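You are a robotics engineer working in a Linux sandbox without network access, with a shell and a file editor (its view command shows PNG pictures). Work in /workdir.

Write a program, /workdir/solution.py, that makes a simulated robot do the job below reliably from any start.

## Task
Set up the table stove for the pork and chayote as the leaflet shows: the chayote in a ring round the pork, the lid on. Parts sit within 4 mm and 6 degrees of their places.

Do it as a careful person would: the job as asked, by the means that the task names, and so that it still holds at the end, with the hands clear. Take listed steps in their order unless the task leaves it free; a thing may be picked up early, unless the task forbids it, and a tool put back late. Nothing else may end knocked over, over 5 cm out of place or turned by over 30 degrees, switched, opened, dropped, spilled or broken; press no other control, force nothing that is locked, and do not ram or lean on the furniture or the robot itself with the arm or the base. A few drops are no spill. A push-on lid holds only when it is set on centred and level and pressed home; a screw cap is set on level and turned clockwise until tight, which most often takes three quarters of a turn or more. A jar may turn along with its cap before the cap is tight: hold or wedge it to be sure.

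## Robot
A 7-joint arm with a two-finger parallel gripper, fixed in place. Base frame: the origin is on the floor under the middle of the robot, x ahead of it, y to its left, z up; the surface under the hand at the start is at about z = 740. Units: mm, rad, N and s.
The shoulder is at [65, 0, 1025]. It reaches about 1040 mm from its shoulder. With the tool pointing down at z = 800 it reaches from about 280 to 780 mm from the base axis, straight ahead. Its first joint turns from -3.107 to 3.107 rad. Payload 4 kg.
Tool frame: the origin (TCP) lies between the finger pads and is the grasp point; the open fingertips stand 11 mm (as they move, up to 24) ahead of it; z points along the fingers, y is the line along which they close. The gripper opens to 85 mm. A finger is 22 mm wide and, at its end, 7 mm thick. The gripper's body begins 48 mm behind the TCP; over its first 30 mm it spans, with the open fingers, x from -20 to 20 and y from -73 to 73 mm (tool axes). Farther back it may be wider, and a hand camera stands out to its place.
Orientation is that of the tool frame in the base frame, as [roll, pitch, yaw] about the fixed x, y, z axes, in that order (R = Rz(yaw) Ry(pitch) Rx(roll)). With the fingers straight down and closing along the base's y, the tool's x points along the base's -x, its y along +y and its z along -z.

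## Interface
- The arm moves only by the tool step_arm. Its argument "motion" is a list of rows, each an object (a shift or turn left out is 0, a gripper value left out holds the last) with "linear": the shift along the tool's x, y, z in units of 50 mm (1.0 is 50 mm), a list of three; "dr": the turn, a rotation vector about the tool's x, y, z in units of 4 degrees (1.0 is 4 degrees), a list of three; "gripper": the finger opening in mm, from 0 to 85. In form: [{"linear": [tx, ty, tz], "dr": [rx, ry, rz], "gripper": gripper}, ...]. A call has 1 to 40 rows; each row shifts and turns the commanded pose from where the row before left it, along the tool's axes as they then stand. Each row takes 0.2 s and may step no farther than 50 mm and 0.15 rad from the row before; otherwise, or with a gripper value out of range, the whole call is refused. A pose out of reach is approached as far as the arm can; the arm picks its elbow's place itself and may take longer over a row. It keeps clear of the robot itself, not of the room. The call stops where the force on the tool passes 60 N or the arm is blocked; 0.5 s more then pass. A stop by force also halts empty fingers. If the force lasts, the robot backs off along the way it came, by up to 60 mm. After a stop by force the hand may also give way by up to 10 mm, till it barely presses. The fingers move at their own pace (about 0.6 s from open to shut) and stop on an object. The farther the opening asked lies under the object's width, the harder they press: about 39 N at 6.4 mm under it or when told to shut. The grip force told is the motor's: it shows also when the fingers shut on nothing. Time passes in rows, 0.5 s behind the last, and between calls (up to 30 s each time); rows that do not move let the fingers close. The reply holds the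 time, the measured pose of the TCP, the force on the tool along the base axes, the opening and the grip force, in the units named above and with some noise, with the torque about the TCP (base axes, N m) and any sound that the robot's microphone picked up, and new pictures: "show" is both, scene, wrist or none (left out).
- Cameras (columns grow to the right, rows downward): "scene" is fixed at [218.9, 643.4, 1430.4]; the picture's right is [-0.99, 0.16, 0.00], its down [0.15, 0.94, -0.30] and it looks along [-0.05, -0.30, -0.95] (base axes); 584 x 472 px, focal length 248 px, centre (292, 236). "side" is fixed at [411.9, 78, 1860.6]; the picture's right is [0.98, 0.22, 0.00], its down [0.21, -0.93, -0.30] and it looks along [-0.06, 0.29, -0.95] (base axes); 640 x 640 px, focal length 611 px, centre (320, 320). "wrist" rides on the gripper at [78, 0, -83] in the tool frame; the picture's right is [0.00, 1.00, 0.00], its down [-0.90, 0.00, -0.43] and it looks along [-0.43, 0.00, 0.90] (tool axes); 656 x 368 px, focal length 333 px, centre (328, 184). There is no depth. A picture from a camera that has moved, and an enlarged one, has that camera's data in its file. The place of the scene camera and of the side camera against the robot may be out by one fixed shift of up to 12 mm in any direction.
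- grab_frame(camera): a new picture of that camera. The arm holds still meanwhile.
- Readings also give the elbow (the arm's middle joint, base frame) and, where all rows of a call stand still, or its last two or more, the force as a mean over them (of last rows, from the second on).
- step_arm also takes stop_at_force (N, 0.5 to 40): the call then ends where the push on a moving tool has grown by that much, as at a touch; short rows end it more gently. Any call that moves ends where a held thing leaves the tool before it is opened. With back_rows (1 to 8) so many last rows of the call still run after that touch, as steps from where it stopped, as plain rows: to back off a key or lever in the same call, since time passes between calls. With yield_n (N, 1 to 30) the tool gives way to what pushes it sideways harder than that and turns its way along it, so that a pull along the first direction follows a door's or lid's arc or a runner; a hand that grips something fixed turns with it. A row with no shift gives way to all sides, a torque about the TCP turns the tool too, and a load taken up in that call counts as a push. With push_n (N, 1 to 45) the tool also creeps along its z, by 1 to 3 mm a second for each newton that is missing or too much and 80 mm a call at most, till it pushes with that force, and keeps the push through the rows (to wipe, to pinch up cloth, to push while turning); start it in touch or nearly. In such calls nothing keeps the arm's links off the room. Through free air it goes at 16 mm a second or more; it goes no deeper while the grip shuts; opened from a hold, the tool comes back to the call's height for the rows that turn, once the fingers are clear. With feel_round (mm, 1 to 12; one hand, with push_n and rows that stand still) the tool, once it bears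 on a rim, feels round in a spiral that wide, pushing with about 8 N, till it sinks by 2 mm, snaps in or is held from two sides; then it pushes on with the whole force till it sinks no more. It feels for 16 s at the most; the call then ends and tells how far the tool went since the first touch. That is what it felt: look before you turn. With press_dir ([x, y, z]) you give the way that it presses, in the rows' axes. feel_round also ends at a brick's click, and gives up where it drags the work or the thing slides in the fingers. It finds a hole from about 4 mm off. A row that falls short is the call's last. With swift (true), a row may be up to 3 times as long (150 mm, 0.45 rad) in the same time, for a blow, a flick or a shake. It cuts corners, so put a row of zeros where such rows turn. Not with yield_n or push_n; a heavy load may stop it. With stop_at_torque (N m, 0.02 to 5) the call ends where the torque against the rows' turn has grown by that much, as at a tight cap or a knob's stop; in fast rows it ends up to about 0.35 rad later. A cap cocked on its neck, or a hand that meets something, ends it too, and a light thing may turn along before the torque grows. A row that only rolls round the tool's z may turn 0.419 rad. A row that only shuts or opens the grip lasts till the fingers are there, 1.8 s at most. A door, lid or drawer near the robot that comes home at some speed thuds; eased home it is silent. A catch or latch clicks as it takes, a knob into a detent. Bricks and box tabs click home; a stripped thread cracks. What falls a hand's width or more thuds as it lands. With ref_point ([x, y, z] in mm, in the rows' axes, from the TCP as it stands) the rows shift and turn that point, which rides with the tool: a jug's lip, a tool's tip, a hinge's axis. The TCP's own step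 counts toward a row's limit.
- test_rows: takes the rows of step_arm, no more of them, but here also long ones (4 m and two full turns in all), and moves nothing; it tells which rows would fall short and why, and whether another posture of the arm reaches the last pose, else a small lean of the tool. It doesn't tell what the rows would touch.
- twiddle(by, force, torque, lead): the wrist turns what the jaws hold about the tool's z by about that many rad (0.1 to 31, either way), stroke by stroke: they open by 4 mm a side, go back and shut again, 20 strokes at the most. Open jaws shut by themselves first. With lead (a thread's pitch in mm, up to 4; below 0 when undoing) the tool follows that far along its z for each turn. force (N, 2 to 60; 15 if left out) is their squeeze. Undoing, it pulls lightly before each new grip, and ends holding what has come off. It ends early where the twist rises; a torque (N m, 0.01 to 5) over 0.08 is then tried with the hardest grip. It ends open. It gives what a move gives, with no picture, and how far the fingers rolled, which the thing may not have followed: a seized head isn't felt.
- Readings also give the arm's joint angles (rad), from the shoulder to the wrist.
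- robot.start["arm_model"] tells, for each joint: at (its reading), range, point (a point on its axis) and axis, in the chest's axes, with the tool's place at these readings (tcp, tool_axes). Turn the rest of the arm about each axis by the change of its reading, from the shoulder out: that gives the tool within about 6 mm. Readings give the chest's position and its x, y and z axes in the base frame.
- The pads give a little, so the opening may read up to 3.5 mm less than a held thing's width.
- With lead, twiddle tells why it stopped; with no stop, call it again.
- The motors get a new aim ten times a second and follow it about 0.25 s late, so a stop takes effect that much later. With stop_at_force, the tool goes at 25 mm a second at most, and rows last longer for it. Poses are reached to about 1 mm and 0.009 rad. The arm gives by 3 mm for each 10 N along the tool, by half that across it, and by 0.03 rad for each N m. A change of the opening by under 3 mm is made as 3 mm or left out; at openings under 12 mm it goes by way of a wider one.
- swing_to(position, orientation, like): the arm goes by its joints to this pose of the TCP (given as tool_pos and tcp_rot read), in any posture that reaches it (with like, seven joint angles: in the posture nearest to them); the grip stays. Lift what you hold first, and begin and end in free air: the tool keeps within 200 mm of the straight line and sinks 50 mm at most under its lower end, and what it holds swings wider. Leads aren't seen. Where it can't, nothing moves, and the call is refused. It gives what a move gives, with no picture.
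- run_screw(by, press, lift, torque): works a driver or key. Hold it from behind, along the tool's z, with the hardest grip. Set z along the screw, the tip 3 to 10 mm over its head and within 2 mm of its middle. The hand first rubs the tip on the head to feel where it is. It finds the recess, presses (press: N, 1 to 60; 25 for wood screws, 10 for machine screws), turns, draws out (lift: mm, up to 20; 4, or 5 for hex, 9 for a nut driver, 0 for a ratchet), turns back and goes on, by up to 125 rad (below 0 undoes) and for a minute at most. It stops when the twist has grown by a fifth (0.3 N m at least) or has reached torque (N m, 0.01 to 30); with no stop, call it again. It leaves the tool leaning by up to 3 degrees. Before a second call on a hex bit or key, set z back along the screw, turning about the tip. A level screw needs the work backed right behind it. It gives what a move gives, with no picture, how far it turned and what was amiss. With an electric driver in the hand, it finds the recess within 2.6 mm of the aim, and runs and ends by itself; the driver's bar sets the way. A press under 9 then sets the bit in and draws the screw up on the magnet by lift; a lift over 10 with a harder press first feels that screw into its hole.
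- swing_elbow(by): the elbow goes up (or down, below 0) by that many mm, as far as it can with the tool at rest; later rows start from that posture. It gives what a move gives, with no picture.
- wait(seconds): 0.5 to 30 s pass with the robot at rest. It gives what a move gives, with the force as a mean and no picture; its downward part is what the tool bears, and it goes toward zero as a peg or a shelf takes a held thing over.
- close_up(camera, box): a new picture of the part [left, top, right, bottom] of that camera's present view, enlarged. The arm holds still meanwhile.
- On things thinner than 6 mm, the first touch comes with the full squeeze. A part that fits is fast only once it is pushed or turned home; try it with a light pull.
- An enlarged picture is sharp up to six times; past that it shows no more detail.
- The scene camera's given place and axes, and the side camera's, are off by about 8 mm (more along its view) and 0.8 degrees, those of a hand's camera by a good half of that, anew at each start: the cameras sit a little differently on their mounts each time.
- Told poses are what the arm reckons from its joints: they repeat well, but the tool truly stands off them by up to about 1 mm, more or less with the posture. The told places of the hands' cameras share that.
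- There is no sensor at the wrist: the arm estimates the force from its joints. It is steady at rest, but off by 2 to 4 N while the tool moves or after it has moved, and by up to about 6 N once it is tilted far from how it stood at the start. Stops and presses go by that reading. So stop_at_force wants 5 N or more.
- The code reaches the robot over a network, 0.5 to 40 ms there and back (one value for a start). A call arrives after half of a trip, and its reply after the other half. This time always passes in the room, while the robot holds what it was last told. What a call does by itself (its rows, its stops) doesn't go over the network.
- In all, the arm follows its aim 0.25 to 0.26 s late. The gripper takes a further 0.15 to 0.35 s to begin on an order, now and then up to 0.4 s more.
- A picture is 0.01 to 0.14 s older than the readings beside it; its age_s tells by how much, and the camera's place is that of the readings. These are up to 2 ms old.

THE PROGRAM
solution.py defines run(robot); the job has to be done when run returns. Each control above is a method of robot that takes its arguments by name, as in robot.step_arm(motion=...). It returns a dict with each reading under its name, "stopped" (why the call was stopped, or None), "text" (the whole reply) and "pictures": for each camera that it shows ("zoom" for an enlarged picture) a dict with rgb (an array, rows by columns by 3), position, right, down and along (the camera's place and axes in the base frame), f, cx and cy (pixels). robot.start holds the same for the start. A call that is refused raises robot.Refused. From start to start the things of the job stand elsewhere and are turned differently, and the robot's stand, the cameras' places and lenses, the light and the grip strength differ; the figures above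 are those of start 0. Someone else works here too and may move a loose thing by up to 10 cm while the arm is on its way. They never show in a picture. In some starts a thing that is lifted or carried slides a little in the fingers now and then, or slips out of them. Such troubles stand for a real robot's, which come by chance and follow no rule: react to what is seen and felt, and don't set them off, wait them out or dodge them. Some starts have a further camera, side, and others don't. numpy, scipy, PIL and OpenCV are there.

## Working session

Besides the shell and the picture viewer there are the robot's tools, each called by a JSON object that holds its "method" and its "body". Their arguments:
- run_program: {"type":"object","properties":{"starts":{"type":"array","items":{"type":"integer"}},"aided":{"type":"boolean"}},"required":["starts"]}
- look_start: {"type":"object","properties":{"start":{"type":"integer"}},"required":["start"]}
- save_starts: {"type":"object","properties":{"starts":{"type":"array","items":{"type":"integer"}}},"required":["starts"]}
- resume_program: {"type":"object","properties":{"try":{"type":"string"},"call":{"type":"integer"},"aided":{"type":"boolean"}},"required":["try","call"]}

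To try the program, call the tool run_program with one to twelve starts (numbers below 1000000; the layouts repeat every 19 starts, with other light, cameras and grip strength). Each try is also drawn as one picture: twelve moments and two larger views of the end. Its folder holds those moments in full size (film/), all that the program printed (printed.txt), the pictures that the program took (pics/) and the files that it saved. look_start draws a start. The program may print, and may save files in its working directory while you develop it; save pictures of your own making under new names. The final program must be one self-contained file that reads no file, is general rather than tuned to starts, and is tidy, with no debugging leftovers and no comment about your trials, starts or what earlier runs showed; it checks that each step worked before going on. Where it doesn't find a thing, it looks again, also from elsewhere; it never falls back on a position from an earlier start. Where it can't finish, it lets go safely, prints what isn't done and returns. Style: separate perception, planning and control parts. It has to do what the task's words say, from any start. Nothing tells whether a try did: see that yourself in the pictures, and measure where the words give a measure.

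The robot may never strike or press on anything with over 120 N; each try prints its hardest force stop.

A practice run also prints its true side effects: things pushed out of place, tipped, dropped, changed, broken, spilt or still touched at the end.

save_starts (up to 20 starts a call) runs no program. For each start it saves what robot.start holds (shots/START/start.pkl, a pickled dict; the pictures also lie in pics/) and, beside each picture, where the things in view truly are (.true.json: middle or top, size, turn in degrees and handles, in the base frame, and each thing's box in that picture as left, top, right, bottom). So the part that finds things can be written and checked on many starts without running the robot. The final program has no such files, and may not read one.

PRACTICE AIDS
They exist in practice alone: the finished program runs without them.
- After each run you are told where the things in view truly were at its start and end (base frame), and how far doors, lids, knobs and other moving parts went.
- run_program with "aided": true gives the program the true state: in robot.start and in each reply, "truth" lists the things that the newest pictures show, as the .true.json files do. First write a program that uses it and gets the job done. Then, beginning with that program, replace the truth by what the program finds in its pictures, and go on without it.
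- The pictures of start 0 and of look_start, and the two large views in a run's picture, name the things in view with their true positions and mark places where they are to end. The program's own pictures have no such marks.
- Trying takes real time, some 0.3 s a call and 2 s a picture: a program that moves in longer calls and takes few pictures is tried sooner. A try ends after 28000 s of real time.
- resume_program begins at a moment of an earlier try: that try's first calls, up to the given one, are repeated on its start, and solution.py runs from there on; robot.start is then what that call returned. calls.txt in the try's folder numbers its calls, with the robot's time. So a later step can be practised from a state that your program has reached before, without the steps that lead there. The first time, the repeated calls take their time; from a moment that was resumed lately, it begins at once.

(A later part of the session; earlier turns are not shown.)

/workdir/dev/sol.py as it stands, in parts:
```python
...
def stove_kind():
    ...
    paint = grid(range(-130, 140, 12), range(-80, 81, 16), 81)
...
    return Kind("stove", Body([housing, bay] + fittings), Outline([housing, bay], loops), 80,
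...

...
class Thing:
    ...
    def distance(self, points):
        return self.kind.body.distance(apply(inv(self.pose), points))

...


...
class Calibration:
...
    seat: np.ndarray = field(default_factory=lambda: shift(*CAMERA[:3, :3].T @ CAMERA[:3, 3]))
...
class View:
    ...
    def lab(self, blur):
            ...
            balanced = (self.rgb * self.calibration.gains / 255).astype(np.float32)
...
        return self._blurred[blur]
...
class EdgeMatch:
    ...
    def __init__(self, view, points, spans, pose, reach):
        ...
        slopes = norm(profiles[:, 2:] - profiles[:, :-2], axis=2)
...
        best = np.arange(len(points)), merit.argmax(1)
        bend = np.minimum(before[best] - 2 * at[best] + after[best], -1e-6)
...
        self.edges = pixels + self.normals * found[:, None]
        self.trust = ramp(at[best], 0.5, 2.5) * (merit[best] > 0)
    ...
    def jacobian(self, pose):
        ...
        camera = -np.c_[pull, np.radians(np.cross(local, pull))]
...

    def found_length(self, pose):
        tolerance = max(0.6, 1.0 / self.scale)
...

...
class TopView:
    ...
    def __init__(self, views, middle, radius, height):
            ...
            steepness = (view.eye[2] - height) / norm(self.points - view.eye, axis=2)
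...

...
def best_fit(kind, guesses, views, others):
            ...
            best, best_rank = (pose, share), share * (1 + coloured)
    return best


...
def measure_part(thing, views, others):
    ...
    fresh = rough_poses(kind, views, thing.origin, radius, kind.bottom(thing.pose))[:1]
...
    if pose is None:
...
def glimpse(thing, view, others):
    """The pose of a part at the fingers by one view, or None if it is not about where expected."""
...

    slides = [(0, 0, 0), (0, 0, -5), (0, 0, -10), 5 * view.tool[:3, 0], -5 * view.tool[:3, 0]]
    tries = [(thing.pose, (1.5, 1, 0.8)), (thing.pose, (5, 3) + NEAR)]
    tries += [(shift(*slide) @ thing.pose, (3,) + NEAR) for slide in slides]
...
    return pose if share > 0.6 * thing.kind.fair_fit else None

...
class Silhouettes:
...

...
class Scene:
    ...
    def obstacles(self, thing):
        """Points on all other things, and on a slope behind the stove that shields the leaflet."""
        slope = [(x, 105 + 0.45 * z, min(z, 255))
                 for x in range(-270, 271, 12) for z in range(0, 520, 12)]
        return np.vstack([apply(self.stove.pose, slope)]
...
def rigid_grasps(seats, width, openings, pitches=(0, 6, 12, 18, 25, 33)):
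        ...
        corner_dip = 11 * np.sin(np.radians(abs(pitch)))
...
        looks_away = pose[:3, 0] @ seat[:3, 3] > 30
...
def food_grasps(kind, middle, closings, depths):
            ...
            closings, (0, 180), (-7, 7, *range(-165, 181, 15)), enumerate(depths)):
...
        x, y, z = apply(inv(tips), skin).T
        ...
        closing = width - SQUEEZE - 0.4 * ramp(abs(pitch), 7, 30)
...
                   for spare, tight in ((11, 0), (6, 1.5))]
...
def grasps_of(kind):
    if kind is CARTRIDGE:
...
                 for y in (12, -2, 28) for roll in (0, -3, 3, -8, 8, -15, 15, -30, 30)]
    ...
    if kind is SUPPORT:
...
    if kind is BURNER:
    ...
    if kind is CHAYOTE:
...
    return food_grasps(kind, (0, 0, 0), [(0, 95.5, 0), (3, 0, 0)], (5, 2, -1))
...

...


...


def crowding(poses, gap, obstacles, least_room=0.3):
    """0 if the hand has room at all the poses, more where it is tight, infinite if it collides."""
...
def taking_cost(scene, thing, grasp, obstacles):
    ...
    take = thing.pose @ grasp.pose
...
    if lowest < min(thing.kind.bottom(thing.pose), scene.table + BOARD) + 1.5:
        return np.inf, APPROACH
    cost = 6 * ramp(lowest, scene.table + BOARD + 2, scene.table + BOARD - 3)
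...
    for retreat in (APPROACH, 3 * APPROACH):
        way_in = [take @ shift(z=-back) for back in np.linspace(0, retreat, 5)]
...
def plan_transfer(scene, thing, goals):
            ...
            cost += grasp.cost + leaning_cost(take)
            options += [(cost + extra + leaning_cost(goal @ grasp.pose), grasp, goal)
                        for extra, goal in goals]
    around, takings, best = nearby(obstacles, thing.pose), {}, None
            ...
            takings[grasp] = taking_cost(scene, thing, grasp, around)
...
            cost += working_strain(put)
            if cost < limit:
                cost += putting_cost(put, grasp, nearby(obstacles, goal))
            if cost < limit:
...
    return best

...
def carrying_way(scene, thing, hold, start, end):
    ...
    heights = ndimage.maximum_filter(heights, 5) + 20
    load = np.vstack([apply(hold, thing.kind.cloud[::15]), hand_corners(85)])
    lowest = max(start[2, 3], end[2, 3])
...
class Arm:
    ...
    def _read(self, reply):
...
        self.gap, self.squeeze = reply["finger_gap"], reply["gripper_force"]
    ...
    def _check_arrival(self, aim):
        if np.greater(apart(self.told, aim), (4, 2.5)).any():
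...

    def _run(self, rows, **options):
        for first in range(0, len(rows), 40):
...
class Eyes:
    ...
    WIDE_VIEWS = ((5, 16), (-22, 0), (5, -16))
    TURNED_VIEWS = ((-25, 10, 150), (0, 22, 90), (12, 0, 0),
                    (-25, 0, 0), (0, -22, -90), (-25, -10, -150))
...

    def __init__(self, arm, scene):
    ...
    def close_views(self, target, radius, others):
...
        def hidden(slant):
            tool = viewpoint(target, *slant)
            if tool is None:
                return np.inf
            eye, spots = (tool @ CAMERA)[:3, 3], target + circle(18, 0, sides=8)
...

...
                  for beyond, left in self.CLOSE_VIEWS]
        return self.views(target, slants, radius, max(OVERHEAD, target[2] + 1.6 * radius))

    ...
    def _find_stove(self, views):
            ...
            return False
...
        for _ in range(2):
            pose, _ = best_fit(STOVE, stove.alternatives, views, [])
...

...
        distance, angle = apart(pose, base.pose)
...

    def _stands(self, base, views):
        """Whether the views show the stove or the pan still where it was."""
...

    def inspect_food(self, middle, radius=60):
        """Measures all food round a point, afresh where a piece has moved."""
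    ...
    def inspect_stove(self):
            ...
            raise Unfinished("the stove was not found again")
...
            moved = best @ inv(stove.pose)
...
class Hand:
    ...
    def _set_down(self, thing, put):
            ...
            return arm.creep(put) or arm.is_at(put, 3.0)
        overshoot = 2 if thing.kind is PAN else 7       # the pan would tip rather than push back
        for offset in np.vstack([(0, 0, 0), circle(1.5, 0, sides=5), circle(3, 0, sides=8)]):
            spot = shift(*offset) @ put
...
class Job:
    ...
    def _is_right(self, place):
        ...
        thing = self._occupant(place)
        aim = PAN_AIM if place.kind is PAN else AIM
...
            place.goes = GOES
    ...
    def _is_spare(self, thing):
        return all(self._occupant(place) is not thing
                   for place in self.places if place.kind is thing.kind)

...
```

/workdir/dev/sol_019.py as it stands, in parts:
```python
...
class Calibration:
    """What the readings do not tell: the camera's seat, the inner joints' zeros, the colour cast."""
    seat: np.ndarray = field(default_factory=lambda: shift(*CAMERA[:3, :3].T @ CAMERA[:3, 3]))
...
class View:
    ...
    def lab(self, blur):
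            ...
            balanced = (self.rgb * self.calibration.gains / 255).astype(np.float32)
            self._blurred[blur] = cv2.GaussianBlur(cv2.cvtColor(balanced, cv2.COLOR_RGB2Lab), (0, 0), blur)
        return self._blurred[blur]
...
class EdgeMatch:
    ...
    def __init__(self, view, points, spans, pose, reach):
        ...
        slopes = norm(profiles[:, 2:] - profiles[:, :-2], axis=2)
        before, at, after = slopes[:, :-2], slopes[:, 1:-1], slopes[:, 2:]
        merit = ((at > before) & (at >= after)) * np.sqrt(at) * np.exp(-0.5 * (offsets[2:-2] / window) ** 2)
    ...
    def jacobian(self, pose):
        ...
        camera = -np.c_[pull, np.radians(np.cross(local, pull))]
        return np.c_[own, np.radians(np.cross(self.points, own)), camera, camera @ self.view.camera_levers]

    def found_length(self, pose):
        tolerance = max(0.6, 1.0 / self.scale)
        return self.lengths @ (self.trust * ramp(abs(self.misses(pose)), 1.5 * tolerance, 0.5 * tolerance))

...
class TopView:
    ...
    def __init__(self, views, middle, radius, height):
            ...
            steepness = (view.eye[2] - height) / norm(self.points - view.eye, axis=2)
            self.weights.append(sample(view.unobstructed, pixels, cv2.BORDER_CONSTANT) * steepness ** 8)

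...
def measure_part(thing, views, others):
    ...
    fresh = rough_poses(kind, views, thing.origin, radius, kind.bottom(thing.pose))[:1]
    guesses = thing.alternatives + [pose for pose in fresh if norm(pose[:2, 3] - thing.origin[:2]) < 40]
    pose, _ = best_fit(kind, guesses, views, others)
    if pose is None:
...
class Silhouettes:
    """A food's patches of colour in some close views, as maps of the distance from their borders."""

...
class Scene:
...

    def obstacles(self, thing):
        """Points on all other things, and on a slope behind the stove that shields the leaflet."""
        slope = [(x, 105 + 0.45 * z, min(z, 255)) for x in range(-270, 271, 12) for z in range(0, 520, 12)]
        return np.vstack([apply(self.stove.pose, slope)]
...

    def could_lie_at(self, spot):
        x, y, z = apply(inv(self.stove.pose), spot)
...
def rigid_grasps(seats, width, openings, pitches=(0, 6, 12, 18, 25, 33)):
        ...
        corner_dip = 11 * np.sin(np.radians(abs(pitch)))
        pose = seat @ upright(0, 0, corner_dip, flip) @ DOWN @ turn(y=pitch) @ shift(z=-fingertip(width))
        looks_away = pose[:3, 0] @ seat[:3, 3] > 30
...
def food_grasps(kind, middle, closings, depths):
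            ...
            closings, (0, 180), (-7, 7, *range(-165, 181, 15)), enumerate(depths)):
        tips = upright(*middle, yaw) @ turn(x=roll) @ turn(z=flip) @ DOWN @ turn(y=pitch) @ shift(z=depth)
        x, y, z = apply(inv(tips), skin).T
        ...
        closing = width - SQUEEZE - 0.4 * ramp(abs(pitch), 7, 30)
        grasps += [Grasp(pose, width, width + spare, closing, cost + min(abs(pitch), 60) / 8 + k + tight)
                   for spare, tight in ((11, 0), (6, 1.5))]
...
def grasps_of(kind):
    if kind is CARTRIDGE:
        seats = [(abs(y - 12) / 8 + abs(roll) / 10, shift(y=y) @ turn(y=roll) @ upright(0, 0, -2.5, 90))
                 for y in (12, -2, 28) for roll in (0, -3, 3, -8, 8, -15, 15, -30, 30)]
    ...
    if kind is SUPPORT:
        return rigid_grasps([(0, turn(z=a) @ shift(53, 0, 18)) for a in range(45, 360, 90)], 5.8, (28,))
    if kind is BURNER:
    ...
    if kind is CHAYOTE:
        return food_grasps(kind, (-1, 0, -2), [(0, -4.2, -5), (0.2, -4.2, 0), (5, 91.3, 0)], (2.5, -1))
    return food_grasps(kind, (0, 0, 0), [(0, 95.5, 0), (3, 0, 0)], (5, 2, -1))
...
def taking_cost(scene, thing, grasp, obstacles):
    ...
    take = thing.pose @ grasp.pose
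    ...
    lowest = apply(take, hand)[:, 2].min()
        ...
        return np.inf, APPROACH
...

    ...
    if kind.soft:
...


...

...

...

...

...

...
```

```bash
cd /workdir/dev && rm -rf src_019 && cp -r src src_019 && cp sol.py sol_019.py && python - <<'E'
from ed import *
ed(2,'''    return Kind("stove", Body([housing, bay] + fittings), Outline([housing, bay], loops), 80,
                TEAL, paint, lookalikes=[upright(HOB, 0, 0, a) @ shift(-HOB) for a in (90, 180, 270)])''',
'''    quarter_turns = [upright(HOB, 0, 0, yaw) @ shift(-HOB) for yaw in (90, 180, 270)]
    return Kind("stove", Body([housing, bay] + fittings), Outline([housing, bay], loops), 80,
                TEAL, paint, lookalikes=quarter_turns)''')
ed(3,"""What the readings do not tell: the camera's seat, the inner joints' zeros, the colour cast.""","""What the readings do not tell: the camera's seat, the joints' zeros, the colour cast.""")
ed(3,'''            self._blurred[blur] = cv2.GaussianBlur(cv2.cvtColor(balanced, cv2.COLOR_RGB2Lab), (0, 0), blur)''',
'''            lab = cv2.cvtColor(balanced, cv2.COLOR_RGB2Lab)
            self._blurred[blur] = cv2.GaussianBlur(lab, (0, 0), blur)''')
between(3,'''        before, at, after = slopes[:, :-2]''','''        self.edges = pixels''','''        before, at, after, offsets = slopes[:, :-2], slopes[:, 1:-1], slopes[:, 2:], offsets[2:-2]
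        is_peak = (at > before) & (at >= after)
        merit = is_peak * np.sqrt(at) * np.exp(-0.5 * (offsets / window) ** 2)
        best = np.arange(len(points)), merit.argmax(1)
        bend = np.minimum(before[best] - 2 * at[best] + after[best], -1e-6)
        between = np.clip((before[best] - after[best]) / (2 * bend), -1, 1)
        found = offsets[best[1]] + stride * between
''')
ed(3,'''        return np.c_[own, np.radians(np.cross(self.points, own)), camera, camera @ self.view.camera_levers]''',
'''        zeros = camera @ self.view.camera_levers
        return np.c_[own, np.radians(np.cross(self.points, own)), camera, zeros]''')
ed(3,'''        return self.lengths @ (self.trust * ramp(abs(self.misses(pose)), 1.5 * tolerance, 0.5 * tolerance))''',
'''        return self.lengths @ (self.trust * ramp(abs(self.misses(pose)) / tolerance, 1.5, 0.5))''')
ed(3,'''            self.weights.append(sample(view.unobstructed, pixels, cv2.BORDER_CONSTANT) * steepness ** 8)''',
'''            shown = sample(view.unobstructed, pixels, cv2.BORDER_CONSTANT)
            self.weights.append(shown * steepness ** 8)''')
ed(3,'''    guesses = thing.alternatives + [pose for pose in fresh if norm(pose[:2, 3] - thing.origin[:2]) < 40]
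    pose, _ = best_fit(kind, guesses, views, others)''','''    fresh = [pose for pose in fresh if norm(pose[:2, 3] - thing.origin[:2]) < 40]
    pose, _ = best_fit(kind, thing.alternatives + fresh, views, others)''')
between(3,'''    slides = [(0, 0, 0), (0, 0, -5)''','''    return pose if share > 0.6 * thing''','''    def merit(found):
        return found[1] - np.dot(apart(found[0], thing.pose), (0.015, 0.012))

    slides = [(0, 0, 0), (0, 0, -5), (0, 0, -10), 5 * view.tool[:3, 0], -5 * view.tool[:3, 0]]
    tries = [(thing.pose, (1.5, 1, 0.8)), (thing.pose, (5, 3) + NEAR)]
    tries += [(shift(*slide) @ thing.pose, (3,) + NEAR) for slide in slides]
    pose, share = max((fit(thing.kind, guess, [view], reaches, others, (3, 3, 2, 3, 3, 6))
                       for guess, reaches in tries), key=merit)
''')
ed(3,"""A food's patches of colour in some close views, as maps of the distance from their borders.""","""A food's patches of colour in close views, as maps of the distance from their borders.""")
ed(4,'''        slope = [(x, 105 + 0.45 * z, min(z, 255)) for x in range(-270, 271, 12) for z in range(0, 520, 12)]''',
'''        slope = [(x, 105 + 0.45 * z, min(z, 255))
                 for x in range(-270, 271, 12) for z in range(0, 520, 12)]''')
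ed(4,'''        pose = seat @ upright(0, 0, corner_dip, flip) @ DOWN @ turn(y=pitch) @ shift(z=-fingertip(width))''',
'''        tips = seat @ upright(0, 0, corner_dip, flip) @ DOWN @ turn(y=pitch)
        pose = tips @ shift(z=-fingertip(width))''')
ed(4,'''        tips = upright(*middle, yaw) @ turn(x=roll) @ turn(z=flip) @ DOWN @ turn(y=pitch) @ shift(z=depth)''',
'''        seat = upright(*middle, yaw) @ turn(x=roll) @ turn(z=flip)
        tips = seat @ DOWN @ turn(y=pitch) @ shift(z=depth)''')
ed(4,'''        grasps += [Grasp(pose, width, width + spare, closing, cost + min(abs(pitch), 60) / 8 + k + tight)''',
'''        awkward = cost + min(abs(pitch), 60) / 8 + k
        grasps += [Grasp(pose, width, width + spare, closing, awkward + tight)''')
ed(4,'''        seats = [(abs(y - 12) / 8 + abs(roll) / 10, shift(y=y) @ turn(y=roll) @ upright(0, 0, -2.5, 90))''',
'''        seats = [(abs(y - 12) / 8 + abs(roll) / 10, turn(y=roll) @ upright(0, y, -2.5, 90))''')
ed(4,'''        return rigid_grasps([(0, turn(z=a) @ shift(53, 0, 18)) for a in range(45, 360, 90)], 5.8, (28,))''',
'''        seats = [(0, turn(z=a) @ shift(53, 0, 18)) for a in range(45, 360, 90)]
        return rigid_grasps(seats, 5.8, (28,))''')
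ed(4,'''        return food_grasps(kind, (-1, 0, -2), [(0, -4.2, -5), (0.2, -4.2, 0), (5, 91.3, 0)], (2.5, -1))''',
'''        closings = [(0, -4.2, -5), (0.2, -4.2, 0), (5, 91.3, 0)]
        return food_grasps(kind, (-1, 0, -2), closings, (2.5, -1))''')
ed(4,'''    hand = np.vstack([fingers(round(gap)).corners for gap in (grasp.width, grasp.opening)] + [PALM.corners])
    lowest = apply(take, hand)[:, 2].min()
''','''    lowest = min(hand_bottom(take, grasp.width), hand_bottom(take, grasp.opening))
''')
ed(4,'''def crowding(''','''def hand_corners(gap):
    return np.vstack([fingers(round(gap)).corners, PALM.corners])


def hand_bottom(tool, gap):
    return apply(tool, hand_corners(gap))[:, 2].min()


def crowding(''')
ed(4,'''    cost += sum(8 * ramp(apart(grasp.pose, failed.pose)[1], 50, 0) for failed in thing.failed_grasps)
''','''    for failed in thing.failed_grasps:
        cost += 8 * ramp(apart(grasp.pose, failed.pose)[1], 50, 0)
''')
ed(4,'''            options += [(cost + extra + leaning_cost(goal @ grasp.pose), grasp, goal) for extra, goal in goals]''',
'''            options += [(cost + extra + leaning_cost(goal @ grasp.pose), grasp, goal)
                        for extra, goal in goals]''')
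between(4,'''        cost, put = cost + takings[grasp][0]''','''    return best
''','''        taking, retreat = takings[grasp]
        cost, put = cost + taking, goal @ grasp.pose
        if cost < limit and hand_bottom(put, grasp.width) > thing.kind.bottom(goal) + 1:
            cost += working_strain(put)
            if cost < limit:
                cost += putting_cost(put, grasp, nearby(obstacles, goal))
            if cost < limit:
                best = Plan(thing, grasp, goals, thing.pose @ grasp.pose, put, retreat, cost)
''')
ed(4,'''fingers(85).corners, PALM.corners])''','''hand_corners(85)])''')
ed(5,'''        self.told = frame(Rotation.from_euler("xyz", reply["tcp_rot"]).as_matrix(), reply["tool_pos"])''',
'''        axes = Rotation.from_euler("xyz", reply["tcp_rot"]).as_matrix()
        self.told = frame(axes, reply["tool_pos"])''')
ed(5,'''    TURNED_VIEWS = ((-25, 10, 150), (0, 22, 90), (12, 0, 0), (-25, 0, 0), (0, -22, -90), (-25, -10, -150))''',
'''    TURNED_VIEWS = ((-25, 10, 150), (0, 22, 90), (12, 0, 0),
                    (-25, 0, 0), (0, -22, -90), (-25, -10, -150))''')
between(5,'''        """Three views, each from nearer''','''        return self.views(target, slants, radius, max''','''        """Three views, each shifted a little where something would hide the target."""
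        def hidden(slant):
            tool = viewpoint(target, *slant)
            if tool is None:
                return np.inf
            eye, spots = (tool @ CAMERA)[:3, 3], target + circle(18, 0, sides=8)
            return sum(thing.hides(spots, eye).sum() for thing in others if not thing.kind.soft)

        slants = [min(((beyond + more, left * share) for more, share in self.SIDESTEPS), key=hidden)
                  for beyond, left in self.CLOSE_VIEWS]
''')
ed(5,'''                    (-25, 0, 0), (0, -22, -90), (-25, -10, -150))
''','''                    (-25, 0, 0), (0, -22, -90), (-25, -10, -150))
    SIDESTEPS = ((0, 1), (-15, 1), (-25, 0.5), (15, 1), (15, 0.5), (20, 0))
''')
ed(3,'''        return self.kind.body.distance(apply(inv(self.pose), points))
''','''        return self.kind.body.distance(apply(inv(self.pose), points))

    def hides(self, points, eye):
        back = inv(self.pose)
        return self.kind.body.hides(apply(back, points), apply(back, eye), 0)
''')
ed(5,'''        views, stove = self.views(apply(pose, (-20, 0, 70)), self.TURNED_VIEWS), Thing(STOVE, pose, True)
''','''        stove = Thing(STOVE, pose, placed=True)
        views = self.views(apply(pose, (-20, 0, 70)), self.TURNED_VIEWS)
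''')
between(5,'''        pose, share = fit(base.kind, base.pose, views, (5, 3)''','''    def inspect_food''','''        others = self.scene.others(base)
        pose, share = fit(base.kind, base.pose, views, (5, 3) + NEAR, others, SLIDE)
        return share > 0.7 * base.kind.fair_fit and self._sure_shift(base, pose) < 1

''')
between(5,'''    def _slack(''','''    def _stands''','''    def _sure_shift(self, base, pose):
        """How far a new fit of the stove or the pan lies from the last, less the noise."""
        covers = self.scene.all(PAN, LID) if base.kind is STOVE else self.scene.all(LID)
        distance, angle = apart(pose, base.pose)
        return max(distance, 1.6 * angle) - (3.5 if any(c.placed for c in covers) else 1.5)

''')
ed(5,'''        distance, angle = apart(best, stove.pose)
        if max(distance, 1.6 * angle) > self._slack(stove):''','''        if self._sure_shift(stove, best) > 0:''')
ed(5,'''            overshoot = 2 if thing.kind is PAN else 7       # the pan would tip rather than push back
''','')
ed(5,'''        for offset in np.vstack([(0, 0, 0), circle(1.5''','''        overshoot = 2 if thing.kind is PAN else 7       # the pan would tip rather than push back
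        for offset in np.vstack([(0, 0, 0), circle(1.5''')
ed(5,'''            raise Blocked

    def _run''','''            raise Blocked(self.stopped or "the arm fell short of a pose")

    def _run''')
ed(6,'''        aim = PAN_AIM if place.kind is PAN else AIM
        if thing and np.less(misfit(thing, self._goal(place)), aim if place.goes < GOES else LIMIT).all():''',
'''        aim = PAN_AIM if place.kind is PAN else AIM
        allowed = aim if place.goes < GOES else LIMIT
        if thing and np.less(misfit(thing, self._goal(place)), allowed).all():''')
ed(6,'''        return all(self._occupant(place) is not thing for place in self.places if place.kind is thing.kind)''',
'''        return all(self._occupant(place) is not thing
                   for place in self.places if place.kind is thing.kind)''')
E
awk 'length>100 {print FILENAME":"FNR": "$0}' src/*.py; python build.py; python -c "import sol"; grep -n "inspect_dish" -r src trace.py
```

```text
src/5_control.py:334:    def inspect_dish(self):
src/6_job.py:169:            self.eyes.inspect_dish()
```

```bash
cd /workdir/dev && python - <<'E'
from ed import *
between(4,'''def equivalent_goals''','''    if kind.spin_axis == 1''','''def equivalent_goals(kind, goal):
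    """Ways to set a part down that end at the goal: turned if it is symmetric, leaning if food.

    A leaning piece rights itself about a point a little under its middle as it is let go.
    """
    if kind.soft:
        pivot, floor = shift(z=0.35 * kind.bottom(np.eye(4))), kind.bottom(goal)
        leans = product((0, -3, -6, -7.5, -9, -12, -14, 3, 6), (0, -4, 4, -8, 8))
        return [(abs(x) / 3 + abs(y) / 2, kind.resting(goal @ pivot @ turn(x, y) @ inv(pivot), floor))
                for x, y in leans]
''')
ed(4,'''        return [(abs(x) / 3 + abs(y) / 2, kind.resting(goal @ pivot @ turn(x, y) @ inv(pivot), floor))
                for x, y in leans]''','''        return [(abs(x) / 3 + abs(y) / 2,
                 kind.resting(goal @ pivot @ turn(x, y) @ inv(pivot), floor)) for x, y in leans]''')
ed(4,'''    def could_lie_at(self, spot):''','''    def is_bare(self, thing):
        """Whether most of the part shows from above."""
        hidden = [other.hides(thing.corners, thing.origin + (0, 0, 1000))
                  for other in self.others(thing)]
        return np.any(hidden, axis=0).mean() < 0.3

    def could_lie_at(self, spot):''')
ed(4,'''    def obstacles(self, thing):''','''    def vacate(self, kind, pose):
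        """Notes the spot that a part was taken from, if it lay level on a board."""
        board = self.table + BOARD
        if kind not in (CARTRIDGE, COVER) and tilt(pose) < 1 and abs(kind.bottom(pose) - board) < 2.5:
            self.level_spots.append(np.r_[pose[:2, 3], board])

    def obstacles(self, thing):''')
ed(4,'''        if kind not in (CARTRIDGE, COVER) and tilt(pose) < 1 and abs(kind.bottom(pose) - board) < 2.5:
''','''        level = tilt(pose) < 1 and abs(kind.bottom(pose) - board) < 2.5
        if level and kind not in (CARTRIDGE, COVER):
''')
ed(5,'''    def views(self, target, slants, radius=None, height=OVERHEAD):
''','''    def views(self, target, slants, radius=None, height=OVERHEAD):
        """Views from those of the slants that the arm gets to, else one from where it is."""
''')
ed(5,'''            self.album += views
        return views
''','''            self.album += views
        return views or [self.snap()]
''')
ed(5,'''arm.is_at(plan.take, 1.5):
            raise Blocked''','''arm.is_at(plan.take, 1.5):
            raise Blocked("the fingers met something")''')
ed(5,'''            arm.open(grasp.opening)
            raise Blocked''','''            arm.open(grasp.opening)
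            raise Blocked("the fingers missed the part")''')
ed(6,'''            self._work_on(place)

''','''            self._work_on(place)
            if place.kind is LID and not self._is_right(place):
                self._uncover_dish()

''')
ed(6,'''    def _inspect(self, thing):''','''    def _uncover_dish(self):
        """Takes a lid that lies badly off the pan, and measures the dish again."""
        def on_pan(lid):
            return norm((lid.origin - self.scene.hob)[:2]) < 150 and lid.origin[2] > self.scene.hob[2]

        for lid in self.scene.all(LID):
            if on_pan(lid) and self._inspect(lid):
                self._stage(lid)
            if not on_pan(lid):
                self.eyes.inspect_dish()

    def _inspect(self, thing):''')
ed(6,'''            return norm((lid.origin - self.scene.hob)[:2]) < 150 and lid.origin[2] > self.scene.hob[2]
''','''            offset = lid.origin - self.scene.hob
            return norm(offset[:2]) < 150 and offset[2] > 0
''')
between(6,'''        thing, source, was_loose = plan.thing''','''

def run(robot)''','''        thing, source = plan.thing, plan.thing.pose
        try:
            done = self.hand.transfer(plan)
        except Slipped:
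            self._recover(plan)
            return False
        except (Blocked, Moved):
            self.hand.let_go()
            return False
        if not done:
            self.eyes.inspect_stove()
            return False
        self.scene.vacate(thing.kind, source)
        thing.placed = onto_stove
        if onto_stove and not thing.kind.soft:
            self._inspect(thing)
        if thing.kind is not LID and any(piece.placed for piece in self.scene.all(CHAYOTE, PORK)):
            self.eyes.inspect_dish()
        return True

    def _recover(self, plan):
        """Finds a part that has slipped, and measures again what it may have shifted."""
        kind, last_seen = plan.thing.kind, self.arm.pose[:3, 3]
        self.arm.open(plan.grasp.opening)
        self.hand.withdraw()
        self.scene.things.remove(plan.thing)
        self.eyes.search(kind, last_seen)
        for other in self.scene.all(CARTRIDGE, COVER, SUPPORT, BURNER):
            exposed = other.placed and other.distance(last_seen) < 250 and self.scene.is_bare(other)
            if exposed and not kind.soft:
                self._inspect(other)
''')
E
awk 'length>100 {print FILENAME":"FNR": "$0}' src/*.py; python build.py logwrap.py trace.py; python - <<'E'
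from off import *
import sol_019 as old
# bare test + plan comparison
L,V,cal=load('019_start41')
for n in (150,190,230,270,len(L)-1):
    sc=scene_at(L,n); print(n,[(t.kind.name[-6:],sc.is_bare(t)) for t in sc.all(CARTRIDGE,COVER,SUPPORT,BURNER,PAN) if t.placed])
for run in ('019_start41','018_start14','019_start47','019_start51'):
    L=pickle.load(open(f'/workdir/runs/{run}/log.pkl','rb')); o=[]
    import re
    for l in open(f'/workdir/runs/{run}/dev.txt'):
        if 'TRANSFER chay' in l: n=int(l.split()[0][1:]); c=l.split('cost ')[1].split('/')[0]
        if ' close ' in l: nc=int(l.split()[0][1:])
        if 'set_down' in l and 'c' in dir() and c:
            ns=int(l.split()[0][1:]); sc=scene_at(L,n); t=nearest(sc,CHAYOTE,L[nc]['tool'][:3,3])
            g=min((sc.stove.pose@p for p in dict(STEPS)[CHAYOTE]),key=lambda p:norm(p[:3,3]-L[ns]['tool'][:3,3]))
            t0=time.time(); p=plan_transfer(sc,t,equivalent_goals(CHAYOTE,g))
            o.append('%s>%s'%(c,'None' if p is None else '%.1f(%.0f)'%(p.cost,step_between(g,p.put@inv(p.grasp.pose))[3]))); c=None
    print(run,*o)
sc=scene_at(L,len(L)-1); lid=sc.all(LID)[0]; t0=time.time(); p=plan_transfer(sc,lid,staging_goals(sc,lid)); print(p.cost,ps(p.put),time.time()-t0)
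E
```

```text
150 [(' cover', np.True_), ('tridge', np.False_)]
190 [(' cover', np.True_), ('upport', np.False_), ('tridge', np.False_)]
230 [('pan', np.True_), (' cover', np.True_), ('upport', np.False_), ('tridge', np.False_), ('r head', np.False_)]
270 [('pan', np.True_), (' cover', np.True_), ('upport', np.False_), ('tridge', np.False_), ('r head', np.False_)]
658 [('pan', np.False_), (' cover', np.True_), ('upport', np.False_), ('tridge', np.False_), ('r head', np.False_)]
019_start41 5.1>5.0(-0) 5.4>5.7(-6) 5.9>6.0(-7) 5.8>7.2(-9) 8.8>10.2(-9) 5.2>5.4(-6) 6.1>7.9(-12) 9.5>11.4(-12) 6.5>8.1(-9) 9.5>11.1(-9) 7.7>7.5(0)
018_start14 6.5>6.8(-12) 12.3>12.3(-0) 6.6>7.6(-12) 6.1>6.2(-6) 8.6>10.2(-12) 8.2>8.3(-9) 9.0>8.9(-0) 7.6>7.8(0) 12.2>12.3(0)
019_start47 5.5>6.6(-6) 6.0>7.6(-12) 5.3>5.7(-7) 10.2>9.7(-3) 6.3>7.8(-12) 12.2>13.6(-12) 7.6>8.0(-7) 7.2>9.1(0) 7.2>7.0(-3) 7.6>8.9(-3)
019_start51 5.7>6.7(-3) 7.4>7.4(-0) 6.2>7.8(-12) 5.1>5.7(-6) 6.1>7.7(-12) 4.9>5.0(-6) 6.6>7.6(-6) 6.1>6.2(-6) 12.2>13.5(-12) 7.5>7.6(-6) 8.2>8.3(-6)
0.018569568047710587 [529.9 335.  808.3] y40.0 t180.0 0.15996432304382324
```

```bash
cd /workdir/dev && python - <<'E'
from ed import *
ed(4,'''                  for other in self.others(thing)]
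        return np.any''','''                  for other in self.others(thing) if other.kind is not STOVE]
        return np.any''')
ed(4,'shift(z=0.35 * kind.bottom(np.eye(4)))','shift(z=0.45 * kind.bottom(np.eye(4)))')
ed(4,'about a point a little under its middle as it is let go','about a point under its middle as it is let go')
ed(4,'-12, -14, 3, 6','-12, 3, 6')
E
python build.py logwrap.py trace.py; python - <<'E'
from off import *
L=pickle.load(open(f'/workdir/runs/019_start41/log.pkl','rb'))
for n in (150,190,205,230):
    sc=scene_at(L,n); print(n,[(t.kind.name[-6:],bool(sc.is_bare(t))) for t in sc.all(CARTRIDGE,COVER,SUPPORT,BURNER,PAN) if t.placed])
E
```

```text
150 [(' cover', True), ('tridge', False)]
190 [(' cover', True), ('upport', True), ('tridge', False)]
205 [(' cover', True), ('upport', True), ('tridge', False), ('r head', True)]
230 [('pan', True), (' cover', True), ('upport', False), ('tridge', False), ('r head', False)]
```

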